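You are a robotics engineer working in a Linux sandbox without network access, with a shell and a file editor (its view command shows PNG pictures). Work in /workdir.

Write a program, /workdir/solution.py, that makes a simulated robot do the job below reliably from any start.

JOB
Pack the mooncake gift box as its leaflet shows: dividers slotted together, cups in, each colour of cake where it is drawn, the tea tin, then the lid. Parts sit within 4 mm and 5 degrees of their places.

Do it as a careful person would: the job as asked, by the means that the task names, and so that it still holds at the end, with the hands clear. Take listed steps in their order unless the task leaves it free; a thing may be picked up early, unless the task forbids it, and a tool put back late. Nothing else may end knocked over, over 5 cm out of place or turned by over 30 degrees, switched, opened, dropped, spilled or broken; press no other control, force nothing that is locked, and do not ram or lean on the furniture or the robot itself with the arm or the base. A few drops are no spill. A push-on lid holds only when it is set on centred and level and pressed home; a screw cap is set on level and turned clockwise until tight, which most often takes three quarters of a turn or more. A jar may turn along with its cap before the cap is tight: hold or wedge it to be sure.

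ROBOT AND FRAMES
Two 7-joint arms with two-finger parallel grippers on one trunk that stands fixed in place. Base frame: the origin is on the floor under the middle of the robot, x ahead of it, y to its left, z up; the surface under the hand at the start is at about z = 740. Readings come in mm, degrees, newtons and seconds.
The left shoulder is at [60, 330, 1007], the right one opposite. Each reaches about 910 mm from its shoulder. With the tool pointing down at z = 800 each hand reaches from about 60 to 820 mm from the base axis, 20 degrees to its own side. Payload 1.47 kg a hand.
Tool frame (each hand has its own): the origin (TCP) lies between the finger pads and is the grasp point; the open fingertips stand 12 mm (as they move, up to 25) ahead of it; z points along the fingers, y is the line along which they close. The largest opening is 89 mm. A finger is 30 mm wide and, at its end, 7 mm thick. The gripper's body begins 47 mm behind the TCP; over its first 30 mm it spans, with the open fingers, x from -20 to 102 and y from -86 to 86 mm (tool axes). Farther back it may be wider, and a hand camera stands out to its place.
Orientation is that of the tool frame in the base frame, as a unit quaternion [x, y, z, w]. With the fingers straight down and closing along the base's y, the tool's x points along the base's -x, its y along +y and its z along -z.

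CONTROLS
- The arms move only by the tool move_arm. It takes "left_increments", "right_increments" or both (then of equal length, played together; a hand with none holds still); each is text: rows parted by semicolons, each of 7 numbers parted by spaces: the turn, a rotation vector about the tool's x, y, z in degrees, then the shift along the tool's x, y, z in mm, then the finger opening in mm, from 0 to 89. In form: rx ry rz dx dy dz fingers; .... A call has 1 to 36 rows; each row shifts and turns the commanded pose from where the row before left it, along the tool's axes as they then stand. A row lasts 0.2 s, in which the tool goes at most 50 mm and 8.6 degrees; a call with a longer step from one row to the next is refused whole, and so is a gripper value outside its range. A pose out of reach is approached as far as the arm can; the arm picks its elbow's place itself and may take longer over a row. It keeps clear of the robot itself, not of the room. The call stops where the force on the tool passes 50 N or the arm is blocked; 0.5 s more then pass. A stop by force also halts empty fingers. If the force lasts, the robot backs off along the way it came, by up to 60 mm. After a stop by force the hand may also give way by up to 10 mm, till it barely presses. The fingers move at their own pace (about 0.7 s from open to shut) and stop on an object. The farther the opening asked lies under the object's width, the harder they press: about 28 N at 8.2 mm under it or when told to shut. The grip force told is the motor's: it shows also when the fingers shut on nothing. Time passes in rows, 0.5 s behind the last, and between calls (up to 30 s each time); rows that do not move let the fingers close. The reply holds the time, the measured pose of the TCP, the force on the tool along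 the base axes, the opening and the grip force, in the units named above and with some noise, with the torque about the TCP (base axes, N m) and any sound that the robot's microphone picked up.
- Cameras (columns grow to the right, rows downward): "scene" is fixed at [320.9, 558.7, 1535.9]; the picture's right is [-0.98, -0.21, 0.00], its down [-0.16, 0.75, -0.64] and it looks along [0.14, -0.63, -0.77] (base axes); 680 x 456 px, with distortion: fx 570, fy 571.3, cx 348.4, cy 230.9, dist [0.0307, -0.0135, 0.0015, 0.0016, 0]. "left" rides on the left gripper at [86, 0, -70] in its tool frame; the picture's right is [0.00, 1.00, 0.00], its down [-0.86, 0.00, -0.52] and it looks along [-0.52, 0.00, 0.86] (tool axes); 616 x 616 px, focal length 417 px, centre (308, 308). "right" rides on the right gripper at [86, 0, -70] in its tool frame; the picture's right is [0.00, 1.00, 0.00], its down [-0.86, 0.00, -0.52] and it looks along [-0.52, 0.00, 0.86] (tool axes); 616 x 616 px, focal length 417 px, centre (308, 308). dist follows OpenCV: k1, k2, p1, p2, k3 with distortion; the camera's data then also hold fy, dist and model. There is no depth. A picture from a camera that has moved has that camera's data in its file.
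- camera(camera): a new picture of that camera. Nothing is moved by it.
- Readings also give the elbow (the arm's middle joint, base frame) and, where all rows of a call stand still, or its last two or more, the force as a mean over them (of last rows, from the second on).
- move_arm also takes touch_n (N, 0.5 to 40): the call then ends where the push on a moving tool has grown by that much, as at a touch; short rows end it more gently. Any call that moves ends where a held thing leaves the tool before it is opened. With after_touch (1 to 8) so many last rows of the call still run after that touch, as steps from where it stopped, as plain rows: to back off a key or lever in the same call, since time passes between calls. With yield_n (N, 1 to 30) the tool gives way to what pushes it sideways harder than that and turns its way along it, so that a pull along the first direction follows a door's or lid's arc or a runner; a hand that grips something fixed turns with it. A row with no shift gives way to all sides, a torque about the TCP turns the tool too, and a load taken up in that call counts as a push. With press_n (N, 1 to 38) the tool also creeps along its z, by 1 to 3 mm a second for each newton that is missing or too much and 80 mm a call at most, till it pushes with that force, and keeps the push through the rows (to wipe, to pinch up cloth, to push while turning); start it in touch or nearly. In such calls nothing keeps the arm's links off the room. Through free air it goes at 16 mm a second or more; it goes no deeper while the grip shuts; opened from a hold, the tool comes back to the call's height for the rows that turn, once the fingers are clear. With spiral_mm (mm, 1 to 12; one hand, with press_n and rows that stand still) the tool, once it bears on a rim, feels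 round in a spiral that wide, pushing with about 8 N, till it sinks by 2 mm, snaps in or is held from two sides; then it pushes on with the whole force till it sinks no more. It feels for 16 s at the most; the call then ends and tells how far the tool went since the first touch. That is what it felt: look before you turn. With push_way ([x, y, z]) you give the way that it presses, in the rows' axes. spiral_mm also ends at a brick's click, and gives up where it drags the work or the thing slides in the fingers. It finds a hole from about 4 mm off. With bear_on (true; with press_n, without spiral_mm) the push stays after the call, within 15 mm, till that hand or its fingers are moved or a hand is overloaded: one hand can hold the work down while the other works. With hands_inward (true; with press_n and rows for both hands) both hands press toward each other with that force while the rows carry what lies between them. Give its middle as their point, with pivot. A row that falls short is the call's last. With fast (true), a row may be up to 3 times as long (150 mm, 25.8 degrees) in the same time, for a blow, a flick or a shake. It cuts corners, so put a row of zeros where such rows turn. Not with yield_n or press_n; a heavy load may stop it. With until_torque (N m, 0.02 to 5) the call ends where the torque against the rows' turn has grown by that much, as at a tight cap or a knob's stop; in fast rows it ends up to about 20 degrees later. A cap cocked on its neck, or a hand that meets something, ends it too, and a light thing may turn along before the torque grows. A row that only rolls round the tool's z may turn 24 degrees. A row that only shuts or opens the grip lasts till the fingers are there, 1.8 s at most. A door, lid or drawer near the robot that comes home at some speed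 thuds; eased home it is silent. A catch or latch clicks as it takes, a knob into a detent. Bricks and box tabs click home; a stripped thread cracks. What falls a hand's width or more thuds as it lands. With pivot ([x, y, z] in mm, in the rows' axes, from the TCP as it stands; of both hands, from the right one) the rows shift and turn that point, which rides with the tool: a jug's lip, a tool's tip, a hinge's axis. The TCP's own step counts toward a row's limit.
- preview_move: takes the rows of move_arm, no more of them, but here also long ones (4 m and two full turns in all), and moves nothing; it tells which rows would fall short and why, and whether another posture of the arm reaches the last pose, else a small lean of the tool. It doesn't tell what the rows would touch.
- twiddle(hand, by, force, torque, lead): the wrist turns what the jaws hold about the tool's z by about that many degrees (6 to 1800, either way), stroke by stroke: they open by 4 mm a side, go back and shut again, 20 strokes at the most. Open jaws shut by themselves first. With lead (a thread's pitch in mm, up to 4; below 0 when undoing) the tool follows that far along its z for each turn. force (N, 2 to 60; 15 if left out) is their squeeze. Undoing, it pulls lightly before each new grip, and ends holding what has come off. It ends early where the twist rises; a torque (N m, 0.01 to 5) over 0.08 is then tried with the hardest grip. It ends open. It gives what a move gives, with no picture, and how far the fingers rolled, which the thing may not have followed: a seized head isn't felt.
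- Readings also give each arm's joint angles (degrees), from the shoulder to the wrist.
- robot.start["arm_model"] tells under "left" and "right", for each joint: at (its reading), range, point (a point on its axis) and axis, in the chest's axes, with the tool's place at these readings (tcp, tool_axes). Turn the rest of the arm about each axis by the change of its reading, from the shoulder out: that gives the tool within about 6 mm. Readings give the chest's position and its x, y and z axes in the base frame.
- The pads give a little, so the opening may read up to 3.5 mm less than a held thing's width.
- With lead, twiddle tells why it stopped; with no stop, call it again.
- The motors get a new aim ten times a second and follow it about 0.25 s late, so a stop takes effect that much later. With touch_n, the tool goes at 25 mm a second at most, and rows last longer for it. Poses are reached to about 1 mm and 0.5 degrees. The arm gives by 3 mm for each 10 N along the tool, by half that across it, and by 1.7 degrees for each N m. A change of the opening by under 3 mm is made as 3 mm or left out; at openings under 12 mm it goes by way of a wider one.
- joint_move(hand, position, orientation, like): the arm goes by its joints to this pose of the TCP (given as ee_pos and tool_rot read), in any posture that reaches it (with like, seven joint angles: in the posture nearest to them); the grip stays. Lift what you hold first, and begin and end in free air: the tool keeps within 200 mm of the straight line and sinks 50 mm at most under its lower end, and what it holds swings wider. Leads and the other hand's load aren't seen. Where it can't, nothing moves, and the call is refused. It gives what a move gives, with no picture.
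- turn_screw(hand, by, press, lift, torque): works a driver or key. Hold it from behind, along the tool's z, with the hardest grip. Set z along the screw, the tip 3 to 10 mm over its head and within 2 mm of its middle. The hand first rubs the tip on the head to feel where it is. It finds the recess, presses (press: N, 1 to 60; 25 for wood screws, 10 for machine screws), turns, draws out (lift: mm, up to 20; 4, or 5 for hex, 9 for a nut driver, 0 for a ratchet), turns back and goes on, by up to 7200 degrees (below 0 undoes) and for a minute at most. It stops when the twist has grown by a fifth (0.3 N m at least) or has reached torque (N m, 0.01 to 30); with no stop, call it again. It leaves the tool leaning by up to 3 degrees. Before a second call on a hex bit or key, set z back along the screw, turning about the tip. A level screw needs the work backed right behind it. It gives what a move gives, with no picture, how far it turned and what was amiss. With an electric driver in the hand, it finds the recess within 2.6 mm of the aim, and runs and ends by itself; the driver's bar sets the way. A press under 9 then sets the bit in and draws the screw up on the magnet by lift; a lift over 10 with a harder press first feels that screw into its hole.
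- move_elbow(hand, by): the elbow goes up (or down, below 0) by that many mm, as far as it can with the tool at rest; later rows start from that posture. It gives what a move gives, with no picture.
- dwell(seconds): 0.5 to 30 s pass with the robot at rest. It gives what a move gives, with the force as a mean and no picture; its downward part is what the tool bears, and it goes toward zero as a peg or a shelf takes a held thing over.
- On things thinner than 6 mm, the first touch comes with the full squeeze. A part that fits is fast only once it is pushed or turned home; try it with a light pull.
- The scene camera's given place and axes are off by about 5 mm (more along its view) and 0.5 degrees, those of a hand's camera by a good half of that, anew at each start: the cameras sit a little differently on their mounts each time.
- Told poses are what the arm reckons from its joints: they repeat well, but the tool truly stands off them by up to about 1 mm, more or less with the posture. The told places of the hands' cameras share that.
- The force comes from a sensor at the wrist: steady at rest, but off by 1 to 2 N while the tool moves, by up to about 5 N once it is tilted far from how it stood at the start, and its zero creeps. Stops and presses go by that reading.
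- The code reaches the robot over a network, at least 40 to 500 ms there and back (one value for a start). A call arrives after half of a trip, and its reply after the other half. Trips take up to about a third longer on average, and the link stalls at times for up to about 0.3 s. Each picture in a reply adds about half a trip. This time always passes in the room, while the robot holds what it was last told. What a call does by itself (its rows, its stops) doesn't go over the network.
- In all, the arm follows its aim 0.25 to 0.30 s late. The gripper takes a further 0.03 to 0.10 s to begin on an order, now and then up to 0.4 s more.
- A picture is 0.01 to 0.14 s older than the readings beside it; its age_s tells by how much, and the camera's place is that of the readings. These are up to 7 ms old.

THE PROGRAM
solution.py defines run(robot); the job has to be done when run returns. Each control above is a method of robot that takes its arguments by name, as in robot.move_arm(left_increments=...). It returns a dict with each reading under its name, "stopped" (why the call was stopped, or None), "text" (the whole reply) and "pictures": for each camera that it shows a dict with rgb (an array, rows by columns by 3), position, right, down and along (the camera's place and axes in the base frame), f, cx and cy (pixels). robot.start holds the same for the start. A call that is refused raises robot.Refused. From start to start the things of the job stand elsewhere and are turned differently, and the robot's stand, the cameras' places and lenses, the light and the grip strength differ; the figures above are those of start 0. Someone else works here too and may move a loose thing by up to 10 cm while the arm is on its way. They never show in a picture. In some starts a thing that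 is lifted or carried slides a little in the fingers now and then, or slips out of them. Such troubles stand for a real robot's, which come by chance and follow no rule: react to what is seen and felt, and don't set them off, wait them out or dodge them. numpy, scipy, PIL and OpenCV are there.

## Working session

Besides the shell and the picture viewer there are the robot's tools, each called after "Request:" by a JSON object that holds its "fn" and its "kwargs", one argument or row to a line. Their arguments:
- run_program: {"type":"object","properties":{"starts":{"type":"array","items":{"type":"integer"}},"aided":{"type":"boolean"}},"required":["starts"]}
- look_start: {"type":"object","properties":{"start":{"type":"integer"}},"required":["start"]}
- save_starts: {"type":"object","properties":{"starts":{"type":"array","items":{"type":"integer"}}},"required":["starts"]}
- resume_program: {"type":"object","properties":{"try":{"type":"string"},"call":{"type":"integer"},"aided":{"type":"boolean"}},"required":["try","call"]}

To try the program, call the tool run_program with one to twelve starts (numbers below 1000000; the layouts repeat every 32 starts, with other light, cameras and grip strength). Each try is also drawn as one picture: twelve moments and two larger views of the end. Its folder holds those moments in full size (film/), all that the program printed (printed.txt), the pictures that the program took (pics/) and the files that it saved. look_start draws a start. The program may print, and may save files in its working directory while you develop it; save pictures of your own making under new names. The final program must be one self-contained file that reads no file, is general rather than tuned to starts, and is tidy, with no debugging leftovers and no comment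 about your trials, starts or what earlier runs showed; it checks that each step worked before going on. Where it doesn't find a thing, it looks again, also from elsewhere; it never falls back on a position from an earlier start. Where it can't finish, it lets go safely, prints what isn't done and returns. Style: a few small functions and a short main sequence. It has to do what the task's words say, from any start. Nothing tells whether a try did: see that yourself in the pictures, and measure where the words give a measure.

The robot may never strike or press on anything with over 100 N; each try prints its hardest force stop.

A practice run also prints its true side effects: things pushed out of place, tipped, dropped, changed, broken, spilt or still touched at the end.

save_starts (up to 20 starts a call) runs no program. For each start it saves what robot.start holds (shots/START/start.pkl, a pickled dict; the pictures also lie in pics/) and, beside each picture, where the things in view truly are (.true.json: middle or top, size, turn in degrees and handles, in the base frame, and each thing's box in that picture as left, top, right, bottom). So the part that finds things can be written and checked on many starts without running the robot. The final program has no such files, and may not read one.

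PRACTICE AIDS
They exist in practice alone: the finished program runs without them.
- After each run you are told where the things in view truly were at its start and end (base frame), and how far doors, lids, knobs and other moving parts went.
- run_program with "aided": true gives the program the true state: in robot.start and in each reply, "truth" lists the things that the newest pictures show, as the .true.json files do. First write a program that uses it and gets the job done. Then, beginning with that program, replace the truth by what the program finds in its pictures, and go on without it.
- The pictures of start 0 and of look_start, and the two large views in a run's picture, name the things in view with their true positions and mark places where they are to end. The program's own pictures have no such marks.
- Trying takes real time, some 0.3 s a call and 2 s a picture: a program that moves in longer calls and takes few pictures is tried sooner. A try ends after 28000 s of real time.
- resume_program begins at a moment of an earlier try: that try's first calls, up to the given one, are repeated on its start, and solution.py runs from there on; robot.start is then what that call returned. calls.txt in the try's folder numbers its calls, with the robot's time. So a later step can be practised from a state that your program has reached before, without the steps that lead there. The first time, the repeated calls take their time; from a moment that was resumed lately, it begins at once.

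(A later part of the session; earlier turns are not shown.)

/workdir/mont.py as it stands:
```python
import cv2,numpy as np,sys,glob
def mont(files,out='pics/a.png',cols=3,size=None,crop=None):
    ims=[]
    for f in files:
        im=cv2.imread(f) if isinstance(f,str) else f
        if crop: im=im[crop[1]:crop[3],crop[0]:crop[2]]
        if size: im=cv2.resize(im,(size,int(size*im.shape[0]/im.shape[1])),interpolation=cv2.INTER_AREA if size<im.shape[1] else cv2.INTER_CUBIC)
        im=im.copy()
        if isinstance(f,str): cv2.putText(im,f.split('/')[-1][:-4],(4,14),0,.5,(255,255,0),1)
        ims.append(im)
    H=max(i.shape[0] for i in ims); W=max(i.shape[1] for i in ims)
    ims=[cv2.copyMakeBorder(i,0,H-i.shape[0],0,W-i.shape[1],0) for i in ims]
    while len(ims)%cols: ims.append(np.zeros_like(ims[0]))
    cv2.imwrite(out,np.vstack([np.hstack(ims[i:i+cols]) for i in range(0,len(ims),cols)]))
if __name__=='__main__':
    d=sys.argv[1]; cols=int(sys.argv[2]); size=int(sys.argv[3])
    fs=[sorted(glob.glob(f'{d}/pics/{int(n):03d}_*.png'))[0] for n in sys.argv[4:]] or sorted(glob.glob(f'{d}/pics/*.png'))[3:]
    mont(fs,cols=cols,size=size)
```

```bash
cd /workdir && cat core3.py; cat tail.py; cat mk.sh
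```

```text
# ---------------------------------------------------------------- the job

NUDGES = ((0, 0), (1.3, 0), (-1.3, 0), (0, 1.6), (0, -1.6), (2.6, 0), (-2.6, 0),
          (1.6, 1.8), (-1.6, -1.8), (1.6, -1.8), (-1.6, 1.8))


class Packer:
    def __init__(self, robot):
        self.arms, self.bench = [Arm(robot, 'left'), Arm(robot, 'right')], Bench()
        self.lookouts = cycle(((580, 350, 90), (510, 380, 110), (620, 290, 70)))

    def views(self, arm, poses):
        """Pictures from these poses, with the other arm out of the way."""
        self.arms[arm is self.arms[0]].park()
        views = []
        for pose in poses:
            arm.travel(pose, gap=89)
            views.append(arm.look())
        return views

    def survey(self):
        """Looks the table over, each time from other places, and finds what isn't packed yet."""
        bench, views, (x, z, yaw) = self.bench, [], next(self.lookouts)
        for arm, ys in zip(self.arms, ((200, 430), (-250, -480))):
            arm.park()
            views += self.views(arm, [shift(x, y, TABLE + z) @ turn(z=-yaw * arm.sign) @ DOWN for y in ys])
        for thing in (bench.board, bench.box) if bench.board.pose is None else (bench.box,):
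            bench.update([thing], views)
            if thing.pose is None:
                raise Trouble(f'the {thing.name} was not found')
        for arm in self.arms[::-1]:
            self.calibrate(arm)
        bench.update([p for p in bench.parts[-1:] + bench.parts[:-1] if not p.packed], views)

    def calibrate(self, arm):
        """Measures the box, and how the camera sits on its mount, in three looks."""
        box = self.bench.box
        poses = [viewpoint(self.bench, arm, box, box.pose @ turn(z=180 + a * arm.sign) @ DOWN) for a in (90, 0, -90)]
        found = fit(box, box.pose, self.views(arm, poses), (10, 10, 0, 0, 0, 5, 3, 3, 3, .3, .3, .3))
        if found.weakest < .4:
            raise Trouble('the box is not where it was')
        self.bench.put(box, found.pose)
        arm.mount, arm.doubt = arm.mount @ found.mount, 0

    def measure(self, thing, views):
        if not self.bench.track(thing, views):
            raise Trouble(f'the {thing.name} is not where it was thought to be')

    def approach(self, part):
        """Measures a part from close by until the hand stands above it as the plan asks."""
        plan = plan_step(self.bench, self.arms, part)
        for _ in range(3):
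            arm, above = plan.arm, way_up(plan.start, plan.hold)[1]
            self.measure(part, self.views(arm, [viewpoint(self.bench, arm, part, above), above]))
            plan = plan_step(self.bench, self.arms, part)
            if plan.arm is arm and arm.effort(above, way_up(plan.start, plan.hold)[1]) < .3:
                return plan
        raise Trouble(f'found no steady way to take the {part.name}')

    def come_down(self, part, plan):
        arm, grasp, (clear, above) = plan.arm, plan.start @ plan.hold, way_up(plan.start, plan.hold)
        arm.travel(above, gap=plan.gap)
        if arm.move(clear, grasp, step=5, touch_n=4):
            arm.settle(grasp)
        if norm((arm.pose - grasp)[:3, 3]) > 3:
            arm.move(clear, above)
            raise Trouble(f'the hand met something on its way to the {part.name}')

    def holding(self, arm, part):
        """As far as the readings tell; they don't show a cup, which is held from inside."""
        return part.kind is CUP or arm.reply[arm.side + '_grasp_force'] > 1.2 < arm.reply[arm.side + '_finger_gap']

    def check_hold(self, part, plan):
        """Looks that the box is still there, and how the part now sits in the fingers."""
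        arm, box = plan.arm, self.bench.box
        view, expected = arm.look(), arm.pose @ inv(plan.hold)
        held = fit(part, expected, [view], part.kind.play)
        if held.score < .3:
            raise Trouble(f'the {part.name} is not in the hand as it should be')
        over_box = box.covers(plan.end[:3, 3]) and part.kind is not LID
        if over_box and fit(box, box.pose, [view], (4, 4, 0, 0, 0, 1)).weakest < .2:
            raise Trouble('the box is not where it was')
        unmoved = part.small and norm((held.pose - expected)[:3, 3]) < 3.5
        return plan.hold if unmoved else inv(held.pose) @ arm.pose

    def lower(self, arm, part, end, hold):
        """Lowers a part by feel; if it catches on an edge, it is tried a little to the side."""
        entry = shift(z=self.bench.box.pose[2, 3] + 30 + part.half[2] - end[2, 3])
        for nudge in NUDGES:
            down = end @ shift(*nudge) @ hold
            arm.settle(entry @ down, step=10)
            if arm.move(down, step=2.5, touch_n=3) or arm.pose[2, 3] < down[2, 3] + 7:
                return
        raise Trouble(f'the {part.name} does not go down')

    def carry(self, part, plan):
        """Moves a part; if that goes wrong while it is held, it is put back."""
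        arm, (_, shut, let_go) = plan.arm, part.kind.gaps
        arm.grip(shut)
        try:
            if not self.holding(arm, part):
                raise Trouble(f'the fingers missed the {part.name}')
            arm.move(*way_up(plan.start, plan.hold), step=10)
            arm.travel(way_up(plan.end, plan.hold)[1], step=25)
            self.lower(arm, part, plan.end, self.check_hold(part, plan))
            part.pose = plan.end
        except Trouble as trouble:
            if self.holding(arm, part) and 'left the tool' not in str(trouble):
                arm.travel(way_up(plan.start, plan.hold)[1], step=25)
                arm.move(way_up(plan.start, plan.hold)[0], plan.start @ plan.hold, step=2.5, touch_n=3)
            raise
        finally:
            arm.grip(let_go)
            arm.move(*way_up(arm.aim @ inv(plan.hold), plan.hold), step=15)

    def transfer(self, part):
        """One move of a part, and a look at where it and the box are then."""
        bench, plan = self.bench, self.approach(part)
        self.come_down(part, plan)
        self.carry(part, plan)
        arm = plan.arm
        views = self.views(arm, [arm.aim, viewpoint(bench, arm, part, arm.aim)])
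        if part.kind is not LID:
            self.measure(bench.box, self.views(arm, [viewpoint(bench, arm, bench.box, arm.aim)]))
        self.measure(part, views)

    def pack(self, part):
        """Works on a part until it is seen in its place; after any trouble the table is looked over anew."""
        unsure = part.pose is None
        for attempt in range(8):
            try:
                if unsure:
                    self.survey()
                if part.pose is None:
                    raise Trouble(f'the {part.name} was not found')
                if not self.bench.in_place(part, 2.5):
                    self.transfer(part)
                part.packed, unsure = self.bench.in_place(part, 3 if attempt < 2 else 4), False
            except Trouble as trouble:
                print(f'{part.name}: {trouble}')
                unsure = True
            if part.packed:
                part.pose = self.bench.goal(part)
                break
        return part.packed


def run(robot):
    packer = Packer(robot)
    if not all(packer.pack(part) for part in packer.bench.parts):
        print('Not done:', ', '.join(part.name for part in packer.bench.parts if not part.packed))
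    for arm in packer.arms:
        with suppress(Trouble):
            arm.park()


# ================================================================ development logging (not part of the final file)
import pickle, sys, time, traceback
np.set_printoptions(suppress=True, precision=1, linewidth=220)
LOG, REC, STATE = open('log.txt', 'w'), [], dict(truth=[], last=[], t=0, pics=0, calls=0)
NAMES = {BOX.size: 'mooncake box', LID.size: 'mooncake box lid', LONG.size: 'long divider', SHORT.size: 'short divider',
         CUP.size: 'cake cup', CAKE.size: 'mooncake', TIN.size: 'tea tin'}


def log(*a):
    LOG.write(f"[{STATE['calls']} p{STATE['pics'] + 2} {STATE['t']:.0f}s] " + ' '.join(map(str, a)) + '\n')
    LOG.flush()


def versus(thing, pose):
    tilt, yaw = tilt_and_yaw(pose)
    text = f'{pose[:3, 3]} tilt {norm(tilt):.0f}'
    same = [t for t in STATE['truth'] if t['name'] == NAMES.get(thing.kind.size)]
    if same:
        p = (pose @ shift(z=12.5 * (thing.kind is LID)))[:3, 3]
        t = min(same, key=lambda t: norm(p - t['centre']))
        text += f" ERR {p - t['centre']} truetilt {t['tilt']}" + (f" dyaw {(yaw - t['yaw'] + 45) % 90 - 45:.1f}" if thing.kind.symmetry >= 90 else '')
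    return text


class Spy:
    def __init__(self, robot):
        self.robot, self.start, self.Refused = robot, robot.start, robot.Refused
        self.keep('start', {}, robot.start)

    def keep(self, name, args, r):
        REC.append((name, args, {**r, 'pictures': {c: {k: v for k, v in p.items() if k != 'rgb'} for c, p in r.get('pictures', {}).items()}}))

    def __getattr__(self, name):
        def call(**args):
            STATE['calls'] += 1
            r = getattr(self.robot, name)(**args)
            STATE['t'] = r.get('t', STATE['t'])
            for line in r['text'].split('\n'):
                if not line.startswith(('left', 'right', 'chest', 't:', 'stopped in', 'taken')):
                    log('   said:', line[:200])
            self.keep(name, args, r)
            if name == 'camera':
                STATE['pics'] += 1
                STATE['truth'] = (r.get('truth') or []) + [t for t in STATE['last'] if STATE['t'] - t['when'] < 8]
                STATE['last'] = [{**t, 'when': STATE['t']} for t in r.get('truth') or []]
            if r.get('stopped'):
                side = 'left' if 'left_increments' in args else 'right'
                log('   stop:', r['stopped'], r[side + '_ee_pos'], r[side + '_contact_force'])
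            return r
        return call


def wrap(owner, name, after):
    old = getattr(owner, name) if owner else globals()[name]

    def new(*a, **k):
        r = old(*a, **k)
        after(r, *a, **k)
        return r
    setattr(owner, name, new) if owner else globals().__setitem__(name, new)


def fitted(r, thing, guess, views, spread, screens=()):
    if spread is thing.kind.play:
        d = inv(guess) @ r.pose
        log(f'  held {thing.name} {r.score:.2f} moved', d[:3, 3], angles(d), versus(thing, r.pose), '| guess', versus(thing, guess))
    if tuple(spread) == (4, 4, 0, 0, 0, 1):
        log(f'  hoverbox {r.score:.2f}/{r.weakest:.2f}', versus(thing, r.pose))
    if len(spread) == 12:
        log(f'  calib {r.score:.2f}/{r.weakest:.2f}', r.mount[:3, 3], angles(r.mount), versus(thing, r.pose))


def noted(self, *a):
    Exception.__init__(self, *a)
    log('TROUBLE', *a)


Trouble.__init__ = noted
wrap(None, 'fit', fitted)
wrap(Bench, 'best_fit', lambda r, *a: STATE.update(fit=r))
wrap(Bench, 'track', lambda r, b, t, v: log(f"  track {t.name} {r} {STATE['fit'].score:.2f}/{STATE['fit'].newest:.2f}/{STATE['fit'].weakest:.2f}", versus(t, STATE['fit'].pose),
                                            *(['togoal', (inv(b.goal(t)) @ t.pose)[:3, 3]] if t.goal is not None and b.box.covers(t.pose[:3, 3]) else [])))
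wrap(Bench, 'search', lambda r, b, t, v: log(f'  search {t.name}', 'NOT FOUND' if t.pose is None else t.pose[:3, 3], '' if t.pose is None else f'{norm(tilt_and_yaw(t.pose)[0]):.0f}'))
wrap(Packer, 'approach', lambda p, s, t: log(f'PLAN {t.name} {p.arm.side} lean {norm(tilt_and_yaw(p.hold @ DOWN)[0]):.0f}', np.array(p.arm.posture(p.start @ p.hold)), np.array(p.arm.posture(p.end @ p.hold)), 'to', p.end[:3, 3]))
wrap(Arm, 'grip', lambda r, a, g: log(f'  grip {g}:', a.reply[a.side + '_finger_gap'], a.reply[a.side + '_grasp_force'], a.pose[:3, 3], a.reply[a.side + '_contact_force'], a.reply[a.side + '_joint angles']))
wrap(Packer, 'pack', lambda r, s, t: log('PACKED' if r else 'GAVE UP', t.name))
real_run = run


def run(robot):
    t0 = time.process_time()
    try:
        real_run(Spy(robot))
    except BaseException:
        log(traceback.format_exc())
        print(traceback.format_exc()[-600:])
    finally:
        log('END cpu', time.process_time() - t0)
        pickle.dump(REC, open('rec.pkl', 'wb'))
cd /workdir; cat core.py core2.py core3.py > final.py; cat final.py tail.py > solution.py; python3 -m py_compile solution.py && wc -l final.py
```

```bash
cd /workdir && ls && for f in rp.py ed.py lg.py sh.py b2.py b3.py b4.py b5.py; do echo "=== $f"; cat $f; done
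```

```text
__pycache__
b1.py
b2.py
b2a.py
b2b.py
b3.py
b4.py
b5.py
col0.py
col1.py
core.py
core2.py
core2_v1.py
core3.py
core_v1.py
data0.py
ds.py
e1.py
e2.py
e3.py
ed.py
final.py
leaf0.py
lg.py
lib0.py
mk.sh
mont.py
motion0.py
o1.txt
o2.txt
o3.txt
o4.txt
o62.txt
o78.txt
oA.txt
oB.txt
pics
rp.py
runs
sh.py
shots
solution.py
start0
t1.py
t10.py
t11.py
t12.py
t2.py
t3.py
t4.py
t5.py
t6.py
t7.py
t8.py
t9.py
tab.py
tab2.py
tail.py
v1.py
v2.py
v3.py
v4.py
var62.py
var78.py
varA.py
varB.py
vision0.py
vision1.py
=== rp.py
"""Rebuilds the views of a recorded run."""
import pickle,glob,sys,time,re
exec(open('core.py').read()+open('core2.py').read()+open('core3.py').read())
from mont import mont
np.set_printoptions(suppress=True,precision=1,linewidth=200)
class FA:
    def __init__(s,side): s.side=side; s.mount=np.eye(4); s.doubt=0.; s.greys=[]
def tpose(r,side):
    P=shift(*r[side+'_ee_pos']); P[:3,:3]=Rotation.from_quat(r[side+'_tool_rot']).as_matrix(); return P
class Run:
    def __init__(s,name):
        s.name=name; s.rec=pickle.load(open(f'runs/{name}/rec.pkl','rb')); s.A={k:FA(k) for k in ('left','right')}; s.pics={}; s.cache={}
        n=2; last=s.rec[0][2]
        for i,(nm,a,r) in enumerate(s.rec):
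            if nm=='camera': n+=1; s.pics[n]=(i,a['camera'],r,last)
            else: last=r
        s.files=sorted(glob.glob(f'runs/{name}/pics/*.png'))
        s.log=open(f'runs/{name}/log.txt').read()
        for side,ns in (('left',(3,4)),('right',(5,6))):
            for n in ns: s.view(n)
        for m in re.finditer(r'p(\d+) \d+s\]   calib \S+ \[(.*?)\] \[(.*?)\]',s.log):
            s.A[s.pics[int(m[1])][1]].mount=shift(*map(float,m[2].split()))@turn(*map(float,m[3].split()))
        T=[t for n in (3,4,5,6,7,8,9) for t in s.pics[n][2].get('truth') or [] if t['name']=='mooncake box']
        if T:
            B=shift(*T[0]['centre'])@turn(z=T[0]['yaw']+90)
            for a in s.A.values():
                ns=[n for n in range(7,13) if s.pics[n][1]==a.side]; a.mount=np.eye(4); a.doubt=6
                a.mount=fit(Thing('b',BOX,'red'),B,[s.view(n) for n in ns],(10,10,0,0,0,5,3,3,3,.3,.3,.3)).mount; a.doubt=0
    def view(s,n):
        if n not in s.cache:
            i,side,r,last=s.pics[n]; a=s.A[side]; a.pose=tpose(last,side); a.reply=last
            rgb=cv2.imread(s.files[n])[...,::-1]
            v=View({**r['pictures'][side],'rgb':rgb},a); v.raw=rgb; v.tool=a.pose; v.truth=r.get('truth'); v.gap=last[side+'_finger_gap']
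            if len(s.cache)>14: s.cache.pop(next(iter(s.cache)))
            s.cache[n]=v
        return s.cache[n]
def draw(v,thing,pose,reach=None,screens=(),gamma=.6):
    im=np.uint8(255*(v.raw[...,::-1]/255.)**gamma).copy()
    im[(v.free>0)!=(cv2.erode(v.free,np.ones((3,3)))>0)]=(255,0,255)
    if thing is not None:
        e=edges(thing,pose,v,np.eye(4),reach or 10,screens)
        for p,q,t,w in zip(v.project(apply(pose,e.points)),e.pixels,e.trust,e.weight):
            cv2.circle(im,tuple(np.int32(p*16)),24,(0,255,255) if w else (128,128,128),-1,16,4)
            if t>.05: cv2.circle(im,tuple(np.int32(q*16)),24,(0,int(100+155*t),0),-1,16,4)
    return im
def tp(t,kind=None): return shift(*t['centre'])@turn(z=t['yaw'])
=== ed.py
def edit(f,*pairs):
    s=open(f).read()
    for a,b in zip(pairs[::2],pairs[1::2]):
        assert s.count(a)==1,(s.count(a),a)
        s=s.replace(a,b)
    open(f,'w').write(s)
=== lg.py
import sys,re
f,a,b=sys.argv[1],int(sys.argv[2]),int(sys.argv[3])
prev=None
for l in open(f'runs/{f}/log.txt'):
    m=re.match(r'\[(\d+) p(\d+) (\d+)s\] (.*)',l)
    if not m: print(l.rstrip()); continue
    c=int(m[1]); t=m[4]
    if not a<=c<=b: continue
    if len(sys.argv)>4 and not re.search(sys.argv[4],t): continue
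    key=(m[1],m[2])
    if 'track' in t and key==prev and 'True' in t and 'togoal' not in t and 'box' not in t: continue
    if 'track' in t: prev=key
    t=re.sub(r'stopped in (row \d+) \(\w+ hand\): the force on the tool changed by as much as was asked[^\[]*',r'touch \1 ',t)
    t=re.sub(r'(grip .*\]) \[[^\[]*\]$',r'\1',t); t=t.replace('cup for the ','cup/').replace('truetilt','tt'); t=re.sub(r'\| guess \[[^\]]*\] tilt \d+','| g',t)
    t=re.sub(r'\s+',' ',t).replace('[ ','[').replace(' ]',']')
    print(m[1],'p'+m[2],t[:200])
=== sh.py
"""sh.py size cols RUN:pic ...  raw pictures"""
import sys,glob
from mont import *
ims=[]
for a in sys.argv[3:]:
    r,ns=a.split(':'); F=sorted(glob.glob(f'runs/{r}/pics/*.png'))
    for n in ns.split(','):
        im=np.uint8(255*(cv2.imread(F[int(n)])/255.)**.75); cv2.putText(im,f'{r} p{n}',(4,22),0,.8,(255,255,0),2); ims.append(im)
mont(ims,cols=int(sys.argv[2]),size=int(sys.argv[1]))
=== b2.py
"""Box tracking at hover."""
from rp import *
if sys.argv[1].endswith('.py'): exec(open(sys.argv.pop(1)).read())
out={}
for name in sys.argv[1:]:
    R=Run(name)
    for m in re.finditer(r'p(\d+) \d+s\]   held (?!lid)',R.log):
        v=R.view(int(m[1])); t=[t for t in v.truth if t['name']=='mooncake box']
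        if not t: continue
        P=shift(*t[0]['centre'])@turn(z=t[0]['yaw']+90); b=Thing('b',BOX,'red')
        for r in (1,4,7,12,25,60):
            for d in ((r,0),(0,r),(-r,0),(0,-r)):
                f=fit(b,P@shift(*d),[v],(1,1,0,0,0,.4)); out.setdefault(r,[]).append([norm((f.pose-P)[:2,3]),f.score,f.weakest])
np.set_printoptions(precision=2)
for k,a in out.items():
    a=np.array(a); ok=a[:,0]<2.5; print(k,len(a),'close',ok.sum(),'err',np.percentile(a[:,0],[50,90,100]))
    for nm,z in (('good',a[ok]),('bad',a[~ok])):
        if len(z): print('    ',nm,'score',np.percentile(z[:,1],[0,5,50,95,100]),'weakest',np.percentile(z[:,2],[0,5,50,75,95,100]))
=== b3.py
"""Two-view tracking benchmark, by kind and place."""
from b1 import *
NM={id(LONG):'long divider',id(SHORT):'short divider',id(CUP):'cake cup',id(CAKE):'mooncake',id(TIN):'tea tin',id(LID):'mooncake box lid'}
if len(sys.argv)>1 and sys.argv[1].endswith('.py'): exec(open(sys.argv.pop(1)).read())
pat=sys.argv.pop(1); out={}; rng=np.random.default_rng(0)
for name in sys.argv[1:]:
    R=Run(name); sv={n for ns in surveys(R) for n in ns}
    for m in re.finditer(r'p(\d+) \d+s\]   track (.*?) (True|False) \S+ \[(.*?)\]',R.log):
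        n=int(m[1])
        if n in sv or m[2]=='box' or not re.search(pat,m[2]) or n==12: continue
        V=[R.view(n-1),R.view(n)]; T=truth(V); B=bench_from(R,T); th=[p for p in B.parts if p.name==m[2]][0]; est=np.array(m[4].split(),float)
        bt=[t for t in T if t['name']=='mooncake box']
        if bt: B.box.pose=shift(*bt[0]['centre'])@turn(z=bt[0]['yaw']+90)
        C=[t for t in T if t['name']==NM[id(th.kind)] and norm(t['centre']-est)<20]
        if not C: continue
        t=C[0]; c=np.array(t['centre'])-[0,0,12.5*(th.kind is LID)]
        if th.small:
            for p in B.parts[:3]: p.pose=B.goal(p)
        f=B.best_fit(th,shift(*c+rng.normal(0,[2,2,.5]))@turn(z=t['yaw']+90*(th.kind is LID)),V)
        key=('white' if 'white cake'==m[2] else NM[id(th.kind)])+(' in' if B.box.covers(c) else ' lean' if t['tilt']>5 else ' out')
        tl,yw=tilt_and_yaw(f.pose)
        out.setdefault(key,[]).append([norm((f.pose[:3,3]-c)[:2]),f.pose[2,3]-c[2],abs(norm(tl)-t['tilt']),abs((yw-t['yaw']+45)%90-45),f.score,f.newest,f'{name}:{n}'])
for k,l in sorted(out.items()):
    a=np.array([x[:6] for x in l]); print('%-22s n=%3d xy %.2f/%.1f z %+.1f/%.1f tilt %.1f/%.0f yaw %.1f score %.2f/%.2f newest %.2f'%(k,len(a),a[:,0].mean(),a[:,0].max(),a[:,1].mean(),abs(a[:,1]).max(),a[:,2].mean(),a[:,2].max(),a[:,3].max(),a[:,4].mean(),a[:,4].min(),a[:,5].min()),l[a[:,0].argmax()][6],l[a[:,4].argmin()][6])
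=== b4.py
"""Whole first survey against the truth."""
from b1 import *
NM={id(LONG):'long divider',id(SHORT):'short divider',id(CUP):'cake cup',id(CAKE):'mooncake',id(TIN):'tea tin',id(LID):'mooncake box lid',id(BOX):'mooncake box'}
if len(sys.argv)>1 and sys.argv[1].endswith('.py'): exec(open(sys.argv.pop(1)).read())
ob=Bench.best_fit
def bf(s,*a):
    r=ob(s,*a); LOG.append(r); return r
Bench.best_fit=bf
for name in sys.argv[1:]:
    if name.startswith('009'):
        import ds; s,D,T,A=ds.load(f'runs/{name}/data.pkl'); V=[]
        for d in D[:4]:
            a=A[d['side']]; a.pose=d['tool']; a.reply={a.side+'_finger_gap':d['gap']}; V.append(View(d['pic'],a))
    else:
        R=Run(name); V=[R.view(n) for n in (3,4,5,6)]; T=truth(V+[R.view(7)])
    B=Bench(); txt=[]; t0=time.time()
    for th in [B.board,B.box]+B.parts[-1:]+B.parts[:-1]:
        LOG=[]; B.search(th,V)
        if th.pose is None: txt.append(f'{th.name} MISSING {[round(f.score,2) for f in LOG]}'); continue
        if th is B.board: continue
        t=min([t for t in T if t['name']==NM[id(th.kind)]],key=lambda t:norm(t['centre']-th.pose[:3,3])); d=th.pose[:3,3]-t['centre']+[0,0,12.5*(th.kind is LID)]
        sc=max(f.score for f in LOG); k=np.argmax([f.score for f in LOG])
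        if norm(d)>4 or sc<.55 or (k>0 and th.kind not in (CUP,SHORT)): txt.append(f'{th.name} {d} s{sc:.2f} k{k} tt{t["tilt"]}')
    print(name,round(time.time()-t0),'; '.join(txt).replace('cup for the ','cup/'),flush=True)
=== b5.py
"""Box from the calibration views, singly and together."""
from rp import *
import rp
if sys.argv[1]=='full':
    src=open('core.py').read(); a=src.index('def edges'); b=src.index('Fit = '); exec(src[a:b].replace('if thing.kind is BOX:','if False:'),rp.__dict__)
one=[];three=[];sv=[]
for name in sys.argv[2:]:
    R=Run(name); t=[t for n in (7,8,9) for t in R.pics[n][2]['truth'] if t['name']=='mooncake box'][0]
    P=shift(*t['centre'])@turn(z=t['yaw']+90); b=Thing('b',BOX,'red')
    for ns in ((7,8,9),(10,11,12)):
        f3=rp.fit(b,P@shift(2,-2),[R.view(n) for n in ns],(10,10,0,0,0,5)); three.append([*(f3.pose-P)[:2,3],angles(inv(P)@f3.pose)[2],f3.score,f3.weakest])
        for n in ns:
            f=rp.fit(b,P@shift(-2,2),[R.view(n)],(10,10,0,0,0,5)); one.append([*(f.pose-f3.pose)[:2,3],angles(inv(f3.pose)@f.pose)[2],f.score,f.weakest])
    f=rp.fit(b,P@shift(2,2),[R.view(n) for n in (3,4,5,6)],(10,10,0,0,0,5)); sv.append([*(f.pose-P)[:2,3],angles(inv(P)@f.pose)[2],f.score,f.weakest])
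np.set_printoptions(precision=2)
for k,a in (('one',one),('three',three),('survey',sv)):
    a=np.array(a); print(sys.argv[1],k,len(a),'mean',a[:,:3].mean(0),'rms',np.sqrt((a[:,:3]**2).mean(0)),'max',abs(a[:,:3]).max(0),'min scores',a[:,3:].min(0))
```

```bash
cd /workdir && ls tries 2>/dev/null | head -50; ls runs 2>/dev/null | head -60; df -h /workdir | tail -1
```

```text
002_start1
004_start0
005_start0
006_start0
007_start0
008_start0
009_start11
009_start13
009_start23
009_start4
009_start5
009_start6
010_start0
010_start1
010_start11
010_start2
011_start0
011_start1
011_start11
011_start2
012_start1
012_start11
012_start3
012_start4
012_start5
012_start6
012_start7
012_start8
/dev/vda        252G  2.9G   79G   4% /
```

```bash
cd /workdir && python3 sh.py 400 4 012_start5:3,4,5,6,7,8,9,10 012_start8:7,8,9,10 && cat b1.py
```

```text
"""Survey benchmark for the white cake: rank of the true candidate, true and best false score."""
from rp import *
import os
def surveys(R):
    ns=[n for n in R.pics if R.pics[n][3][R.pics[n][1]+'_ee_pos'][2]>1020]
    return [ns[i:i+4] for i in range(0,len(ns)-3,4)]
def truth(V): return list({(t['name'],*t['centre']):t for v in V for t in v.truth}.values())
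def bench_from(R,T):
    B=Bench(); b=[t for n in (7,8,9) for t in R.pics[n][2]['truth'] if t['name']=='mooncake box'][0]
    B.box.pose=shift(*b['centre'])@turn(z=b['yaw']+90); B.board.pose=B.box.pose@shift(55,0,-30); return B
def colour(t,V):
    best={}
    for c in CELLS:
        best[c]=np.mean([sample(v.mask((c,)),v.project(np.array(t['centre'])+grid([-8,0,8],[-8,0,8],[14]))[None]).mean() for v in V])
    return max(best,key=best.get)
if __name__=='__main__':
  for name in sys.argv[1:]:
    R=Run(name); seen=set()
    for ns in surveys(R):
        V=[R.view(n) for n in ns]; key=round(V[0].tool[0,3],-1)
        if key in seen: continue
        seen.add(key); T=truth(V); B=bench_from(R,T); th=[p for p in B.parts if p.name=='white cake'][0]
        W=[t for t in T if t['name']=='mooncake' and colour(t,V)=='white']
        if len(W)!=1: print(name,ns,'white?',len(W)); continue
        c=np.array(W[0]['centre']); other=[np.array(t['centre']) for t in T if t['name'] in('mooncake','cake cup','tea tin') and t is not W[0]]
        ok=lambda p:B.board.covers(p,30)&np.all([norm(p[...,:2]-o[:2],axis=-1)>35 for o in other],axis=0)
        F=[B.best_fit(th,g,V) for g in islice(candidates(th,V,767.5,ok),8)]; d=[norm(f.pose[:3,3]-c) for f in F]
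        hit=[i for i in range(len(F)) if d[i]<8]; tr=B.best_fit(th,shift(*c),V)
        print(name,key,apply(inv(B.box.pose),c).round(),W[0]['tilt'],'rank',hit[:1],'true %.2f'%tr.score,tr.pose[:3,3]-c,'false %.2f'%max([f.score for f,x in zip(F,d) if x>=8]+[0]),flush=True)
```

View /workdir/pics/a.png

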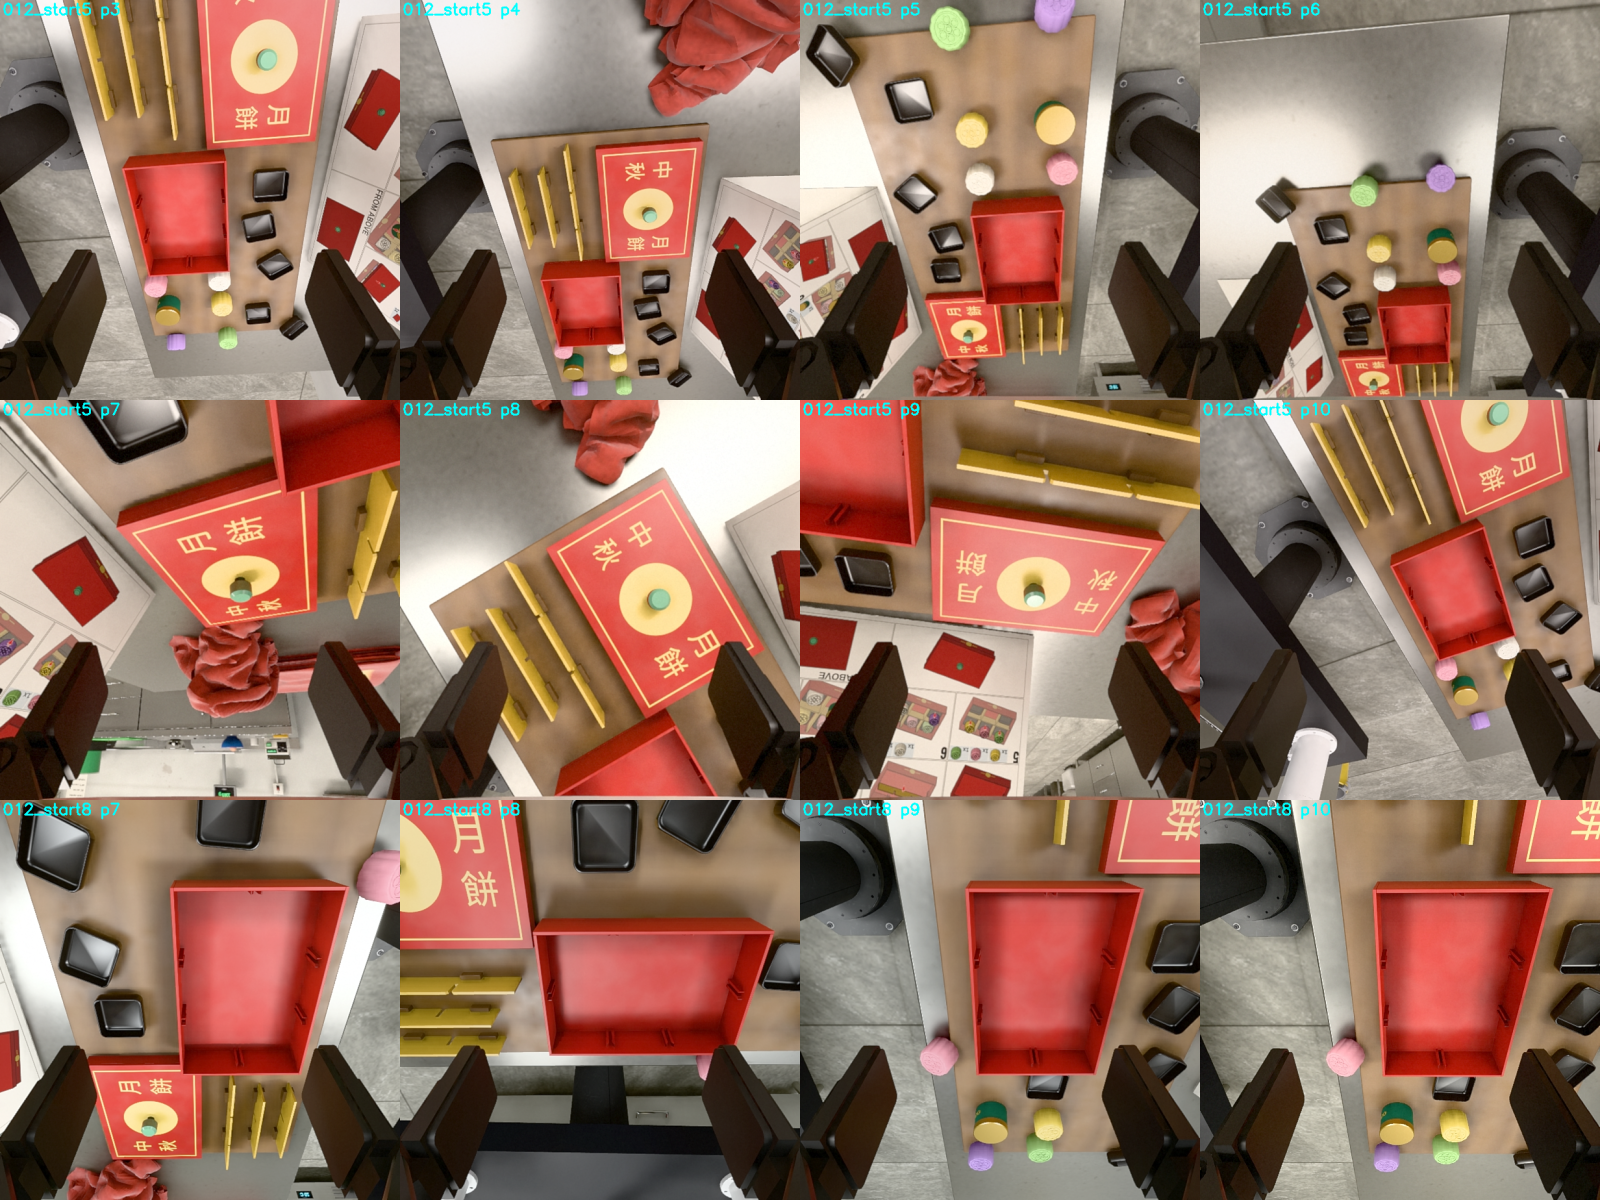

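```bash
cd /workdir && grep -H "grip 41:" runs/01[012]_*/log.txt | sed -E 's/runs\/([0-9_a-z]*)\/log.txt:\[([0-9]+).*grip 41: ([0-9.]+) ([0-9.]+).*/\1 \2 \3 \4/' | awk '{a[$1]=a[$1]"  "$3"/"$4} END {for (k in a) print k, a[k]}' | sort; python3 lg.py 012_start1 0 9999 'PLAN|TROUBLE|said|grip 4|GAVE' | tail -40
```

```text
011_start0   43.2/4.5  42.9/4.9  43.2/4.6  42.9/4.9  42.9/4.4  42.9/4.2  42.2/3.3  42.2/3.2
011_start11   43.0/5.1  43.0/4.8  43.0/4.7  43.0/5.7  43.0/5.8  43.0/4.7  43.0/6.2
011_start2   43.1/4.9  43.1/4.4  43.1/4.8  43.1/4.8  42.9/5.5  43.1/5.1  42.9/3.0  42.9/4.5  42.9/3.8  42.9/3.9  42.9/4.0
012_start1   42.8/5.2  41.7/4.4  41.7/0.9  40.9/0.0  40.9/0.2  40.9/0.1  40.9/0.4  40.9/0.1  40.9/0.0  40.9/0.1
012_start11   43.0/5.2  43.0/5.8  43.0/4.7  42.3/3.6  42.3/3.4  43.0/5.4
012_start3   42.7/4.0  43.0/4.7  42.7/5.5  43.0/4.6  43.0/4.9  43.0/4.0
012_start6   42.4/3.7  42.8/5.7  42.4/3.0  42.8/6.0  42.8/5.5
012_start7   42.5/3.6  42.5/2.9  43.2/5.0  43.2/4.2  42.8/4.4  42.8/3.2
012_start8   43.2/5.2  43.2/5.6  42.4/3.7  42.8/4.1  42.4/4.3  43.2/6.1
28 p14 PLAN long divider left lean 0 [-10.6 100.2 424.1] [-35.3 124.8 517.6] to [543.6 8.1 774.]
49 p20 PLAN short divider left lean 0 [-12.2 101.8 380.8] [-38. 37.9 508.5] to [544.4 -28.9 774.]
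74 p26 PLAN short divider left lean 0 [-13.5 103.1 337.] [-32.1 32. 464.8] to [541.8 43.7 774.]
129 p27 TROUBLE the short divider does not go down
161 p39 PLAN short divider left lean 0 [-13.5 103.1 336.5] [-31.9 31.7 466.7] to [544.5 44.5 774.]
194 p45 PLAN cup/yellow cake right lean 7 [17.3 62.9 615.8] [25.5 154.5 541.3] to [582.9 -65. 765.]
218 p51 PLAN cup/pink cake right lean 0 [-0.1 170.8 518.9] [32.9 147.1 545.5] to [581.3 7.3 765.]
242 p57 PLAN cup/green cake right lean 0 [11.1 115.4 526.6] [38.3 141.4 589.4] to [582.2 81.6 765.]
270 p63 PLAN cup/white cake left lean 0 [-23.7 203.3 615.3] [-41.4 221.1 520.3] to [506.9 -63.8 765.]
295 p69 PLAN cup/purple cake right lean 0 [-9.2 180.1 623.7] [42.6 137.4 531.9] to [506.9 81.2 765.]
317 p75 PLAN yellow cake right lean 7 [6. 129. 607.7] [23.5 111.5 604.2] to [706.9 -82.7 768.]
324 p75  grip 41: 42.8 5.2 [760.9 -279.8 787.1] [0.0, 0.1, 2.0]
342 p81 PLAN yellow cake right lean 0 [20.8 136.7 615.8] [27. 107.7 510.5] to [581.1 -64.2 775.5]
349 p81  grip 41: 41.7 4.4 [706.6 -83.2 793.] [1.0, 0.4, 0.3]
369 p87 PLAN pink cake right lean 0 [15.1 119.9 452.9] [33. 101.6 548.1] to [582.1 9.2 775.5]
373 p87  grip 41: 41.7 0.9 [569.6 -192. 792.8] [0.9, 0.5, -0.3]
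373 p87 TROUBLE the fingers missed the pink cake
404 p99 PLAN pink cake right lean 0 [15.1 74.9 455.3] [33. 102. 547.] to [581.6 8.1 775.5]
411 p99  grip 41: 40.9 0.0 [571.6 -192. 791.9] [1.0, 0.8, -0.4]
411 p99 TROUBLE the fingers missed the pink cake
442 p111 PLAN pink cake right lean 0 [16.6 73.4 460.] [33. 102. 547.] to [581.5 8.2 775.5]
448 p111  grip 41: 40.9 0.2 [570.6 -190.5 788.5] [0.7, 0.7, -0.6]
448 p111 TROUBLE the fingers missed the pink cake
479 p123 PLAN pink cake right lean 0 [16.6 73.4 458.1] [33. 102. 547.2] to [581.7 8.2 775.5]
483 p123  grip 41: 40.9 0.1 [569.6 -190.6 788.2] [0.6, 0.5, -0.6]
483 p123 TROUBLE the fingers missed the pink cake
514 p135 PLAN pink cake right lean 0 [15.2 74.8 454.5] [33. 102. 547.1] to [581.7 8.2 775.5]
521 p135  grip 41: 40.9 0.4 [570.4 -191. 792.9] [0.1, 0.2, -0.8]
521 p135 TROUBLE the fingers missed the pink cake
552 p147 PLAN pink cake right lean 0 [16.8 73.2 456.] [33. 102. 547.3] to [581.8 8.3 775.5]
559 p147  grip 41: 40.9 0.1 [569.8 -190. 788.] [0.0, 0.3, -0.9]
559 p147 TROUBLE the fingers missed the pink cake
590 p159 PLAN pink cake right lean 0 [16.5 73.5 460.2] [33. 102. 547.2] to [581.6 8.3 775.5]
597 p159  grip 41: 40.9 0.0 [569.6 -190. 787.4] [0.0, 0.0, -0.8]
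597 p159 TROUBLE the fingers missed the pink cake
628 p171 PLAN pink cake right lean 0 [15.1 74.9 454.1] [33. 102. 547.2] to [581.7 8.3 775.5]
634 p171  grip 41: 40.9 0.1 [570.8 -192.2 792.5] [0.4, 0.4, -0.9]
634 p171 TROUBLE the fingers missed the pink cake
636 p171 GAVE UP pink cake
```

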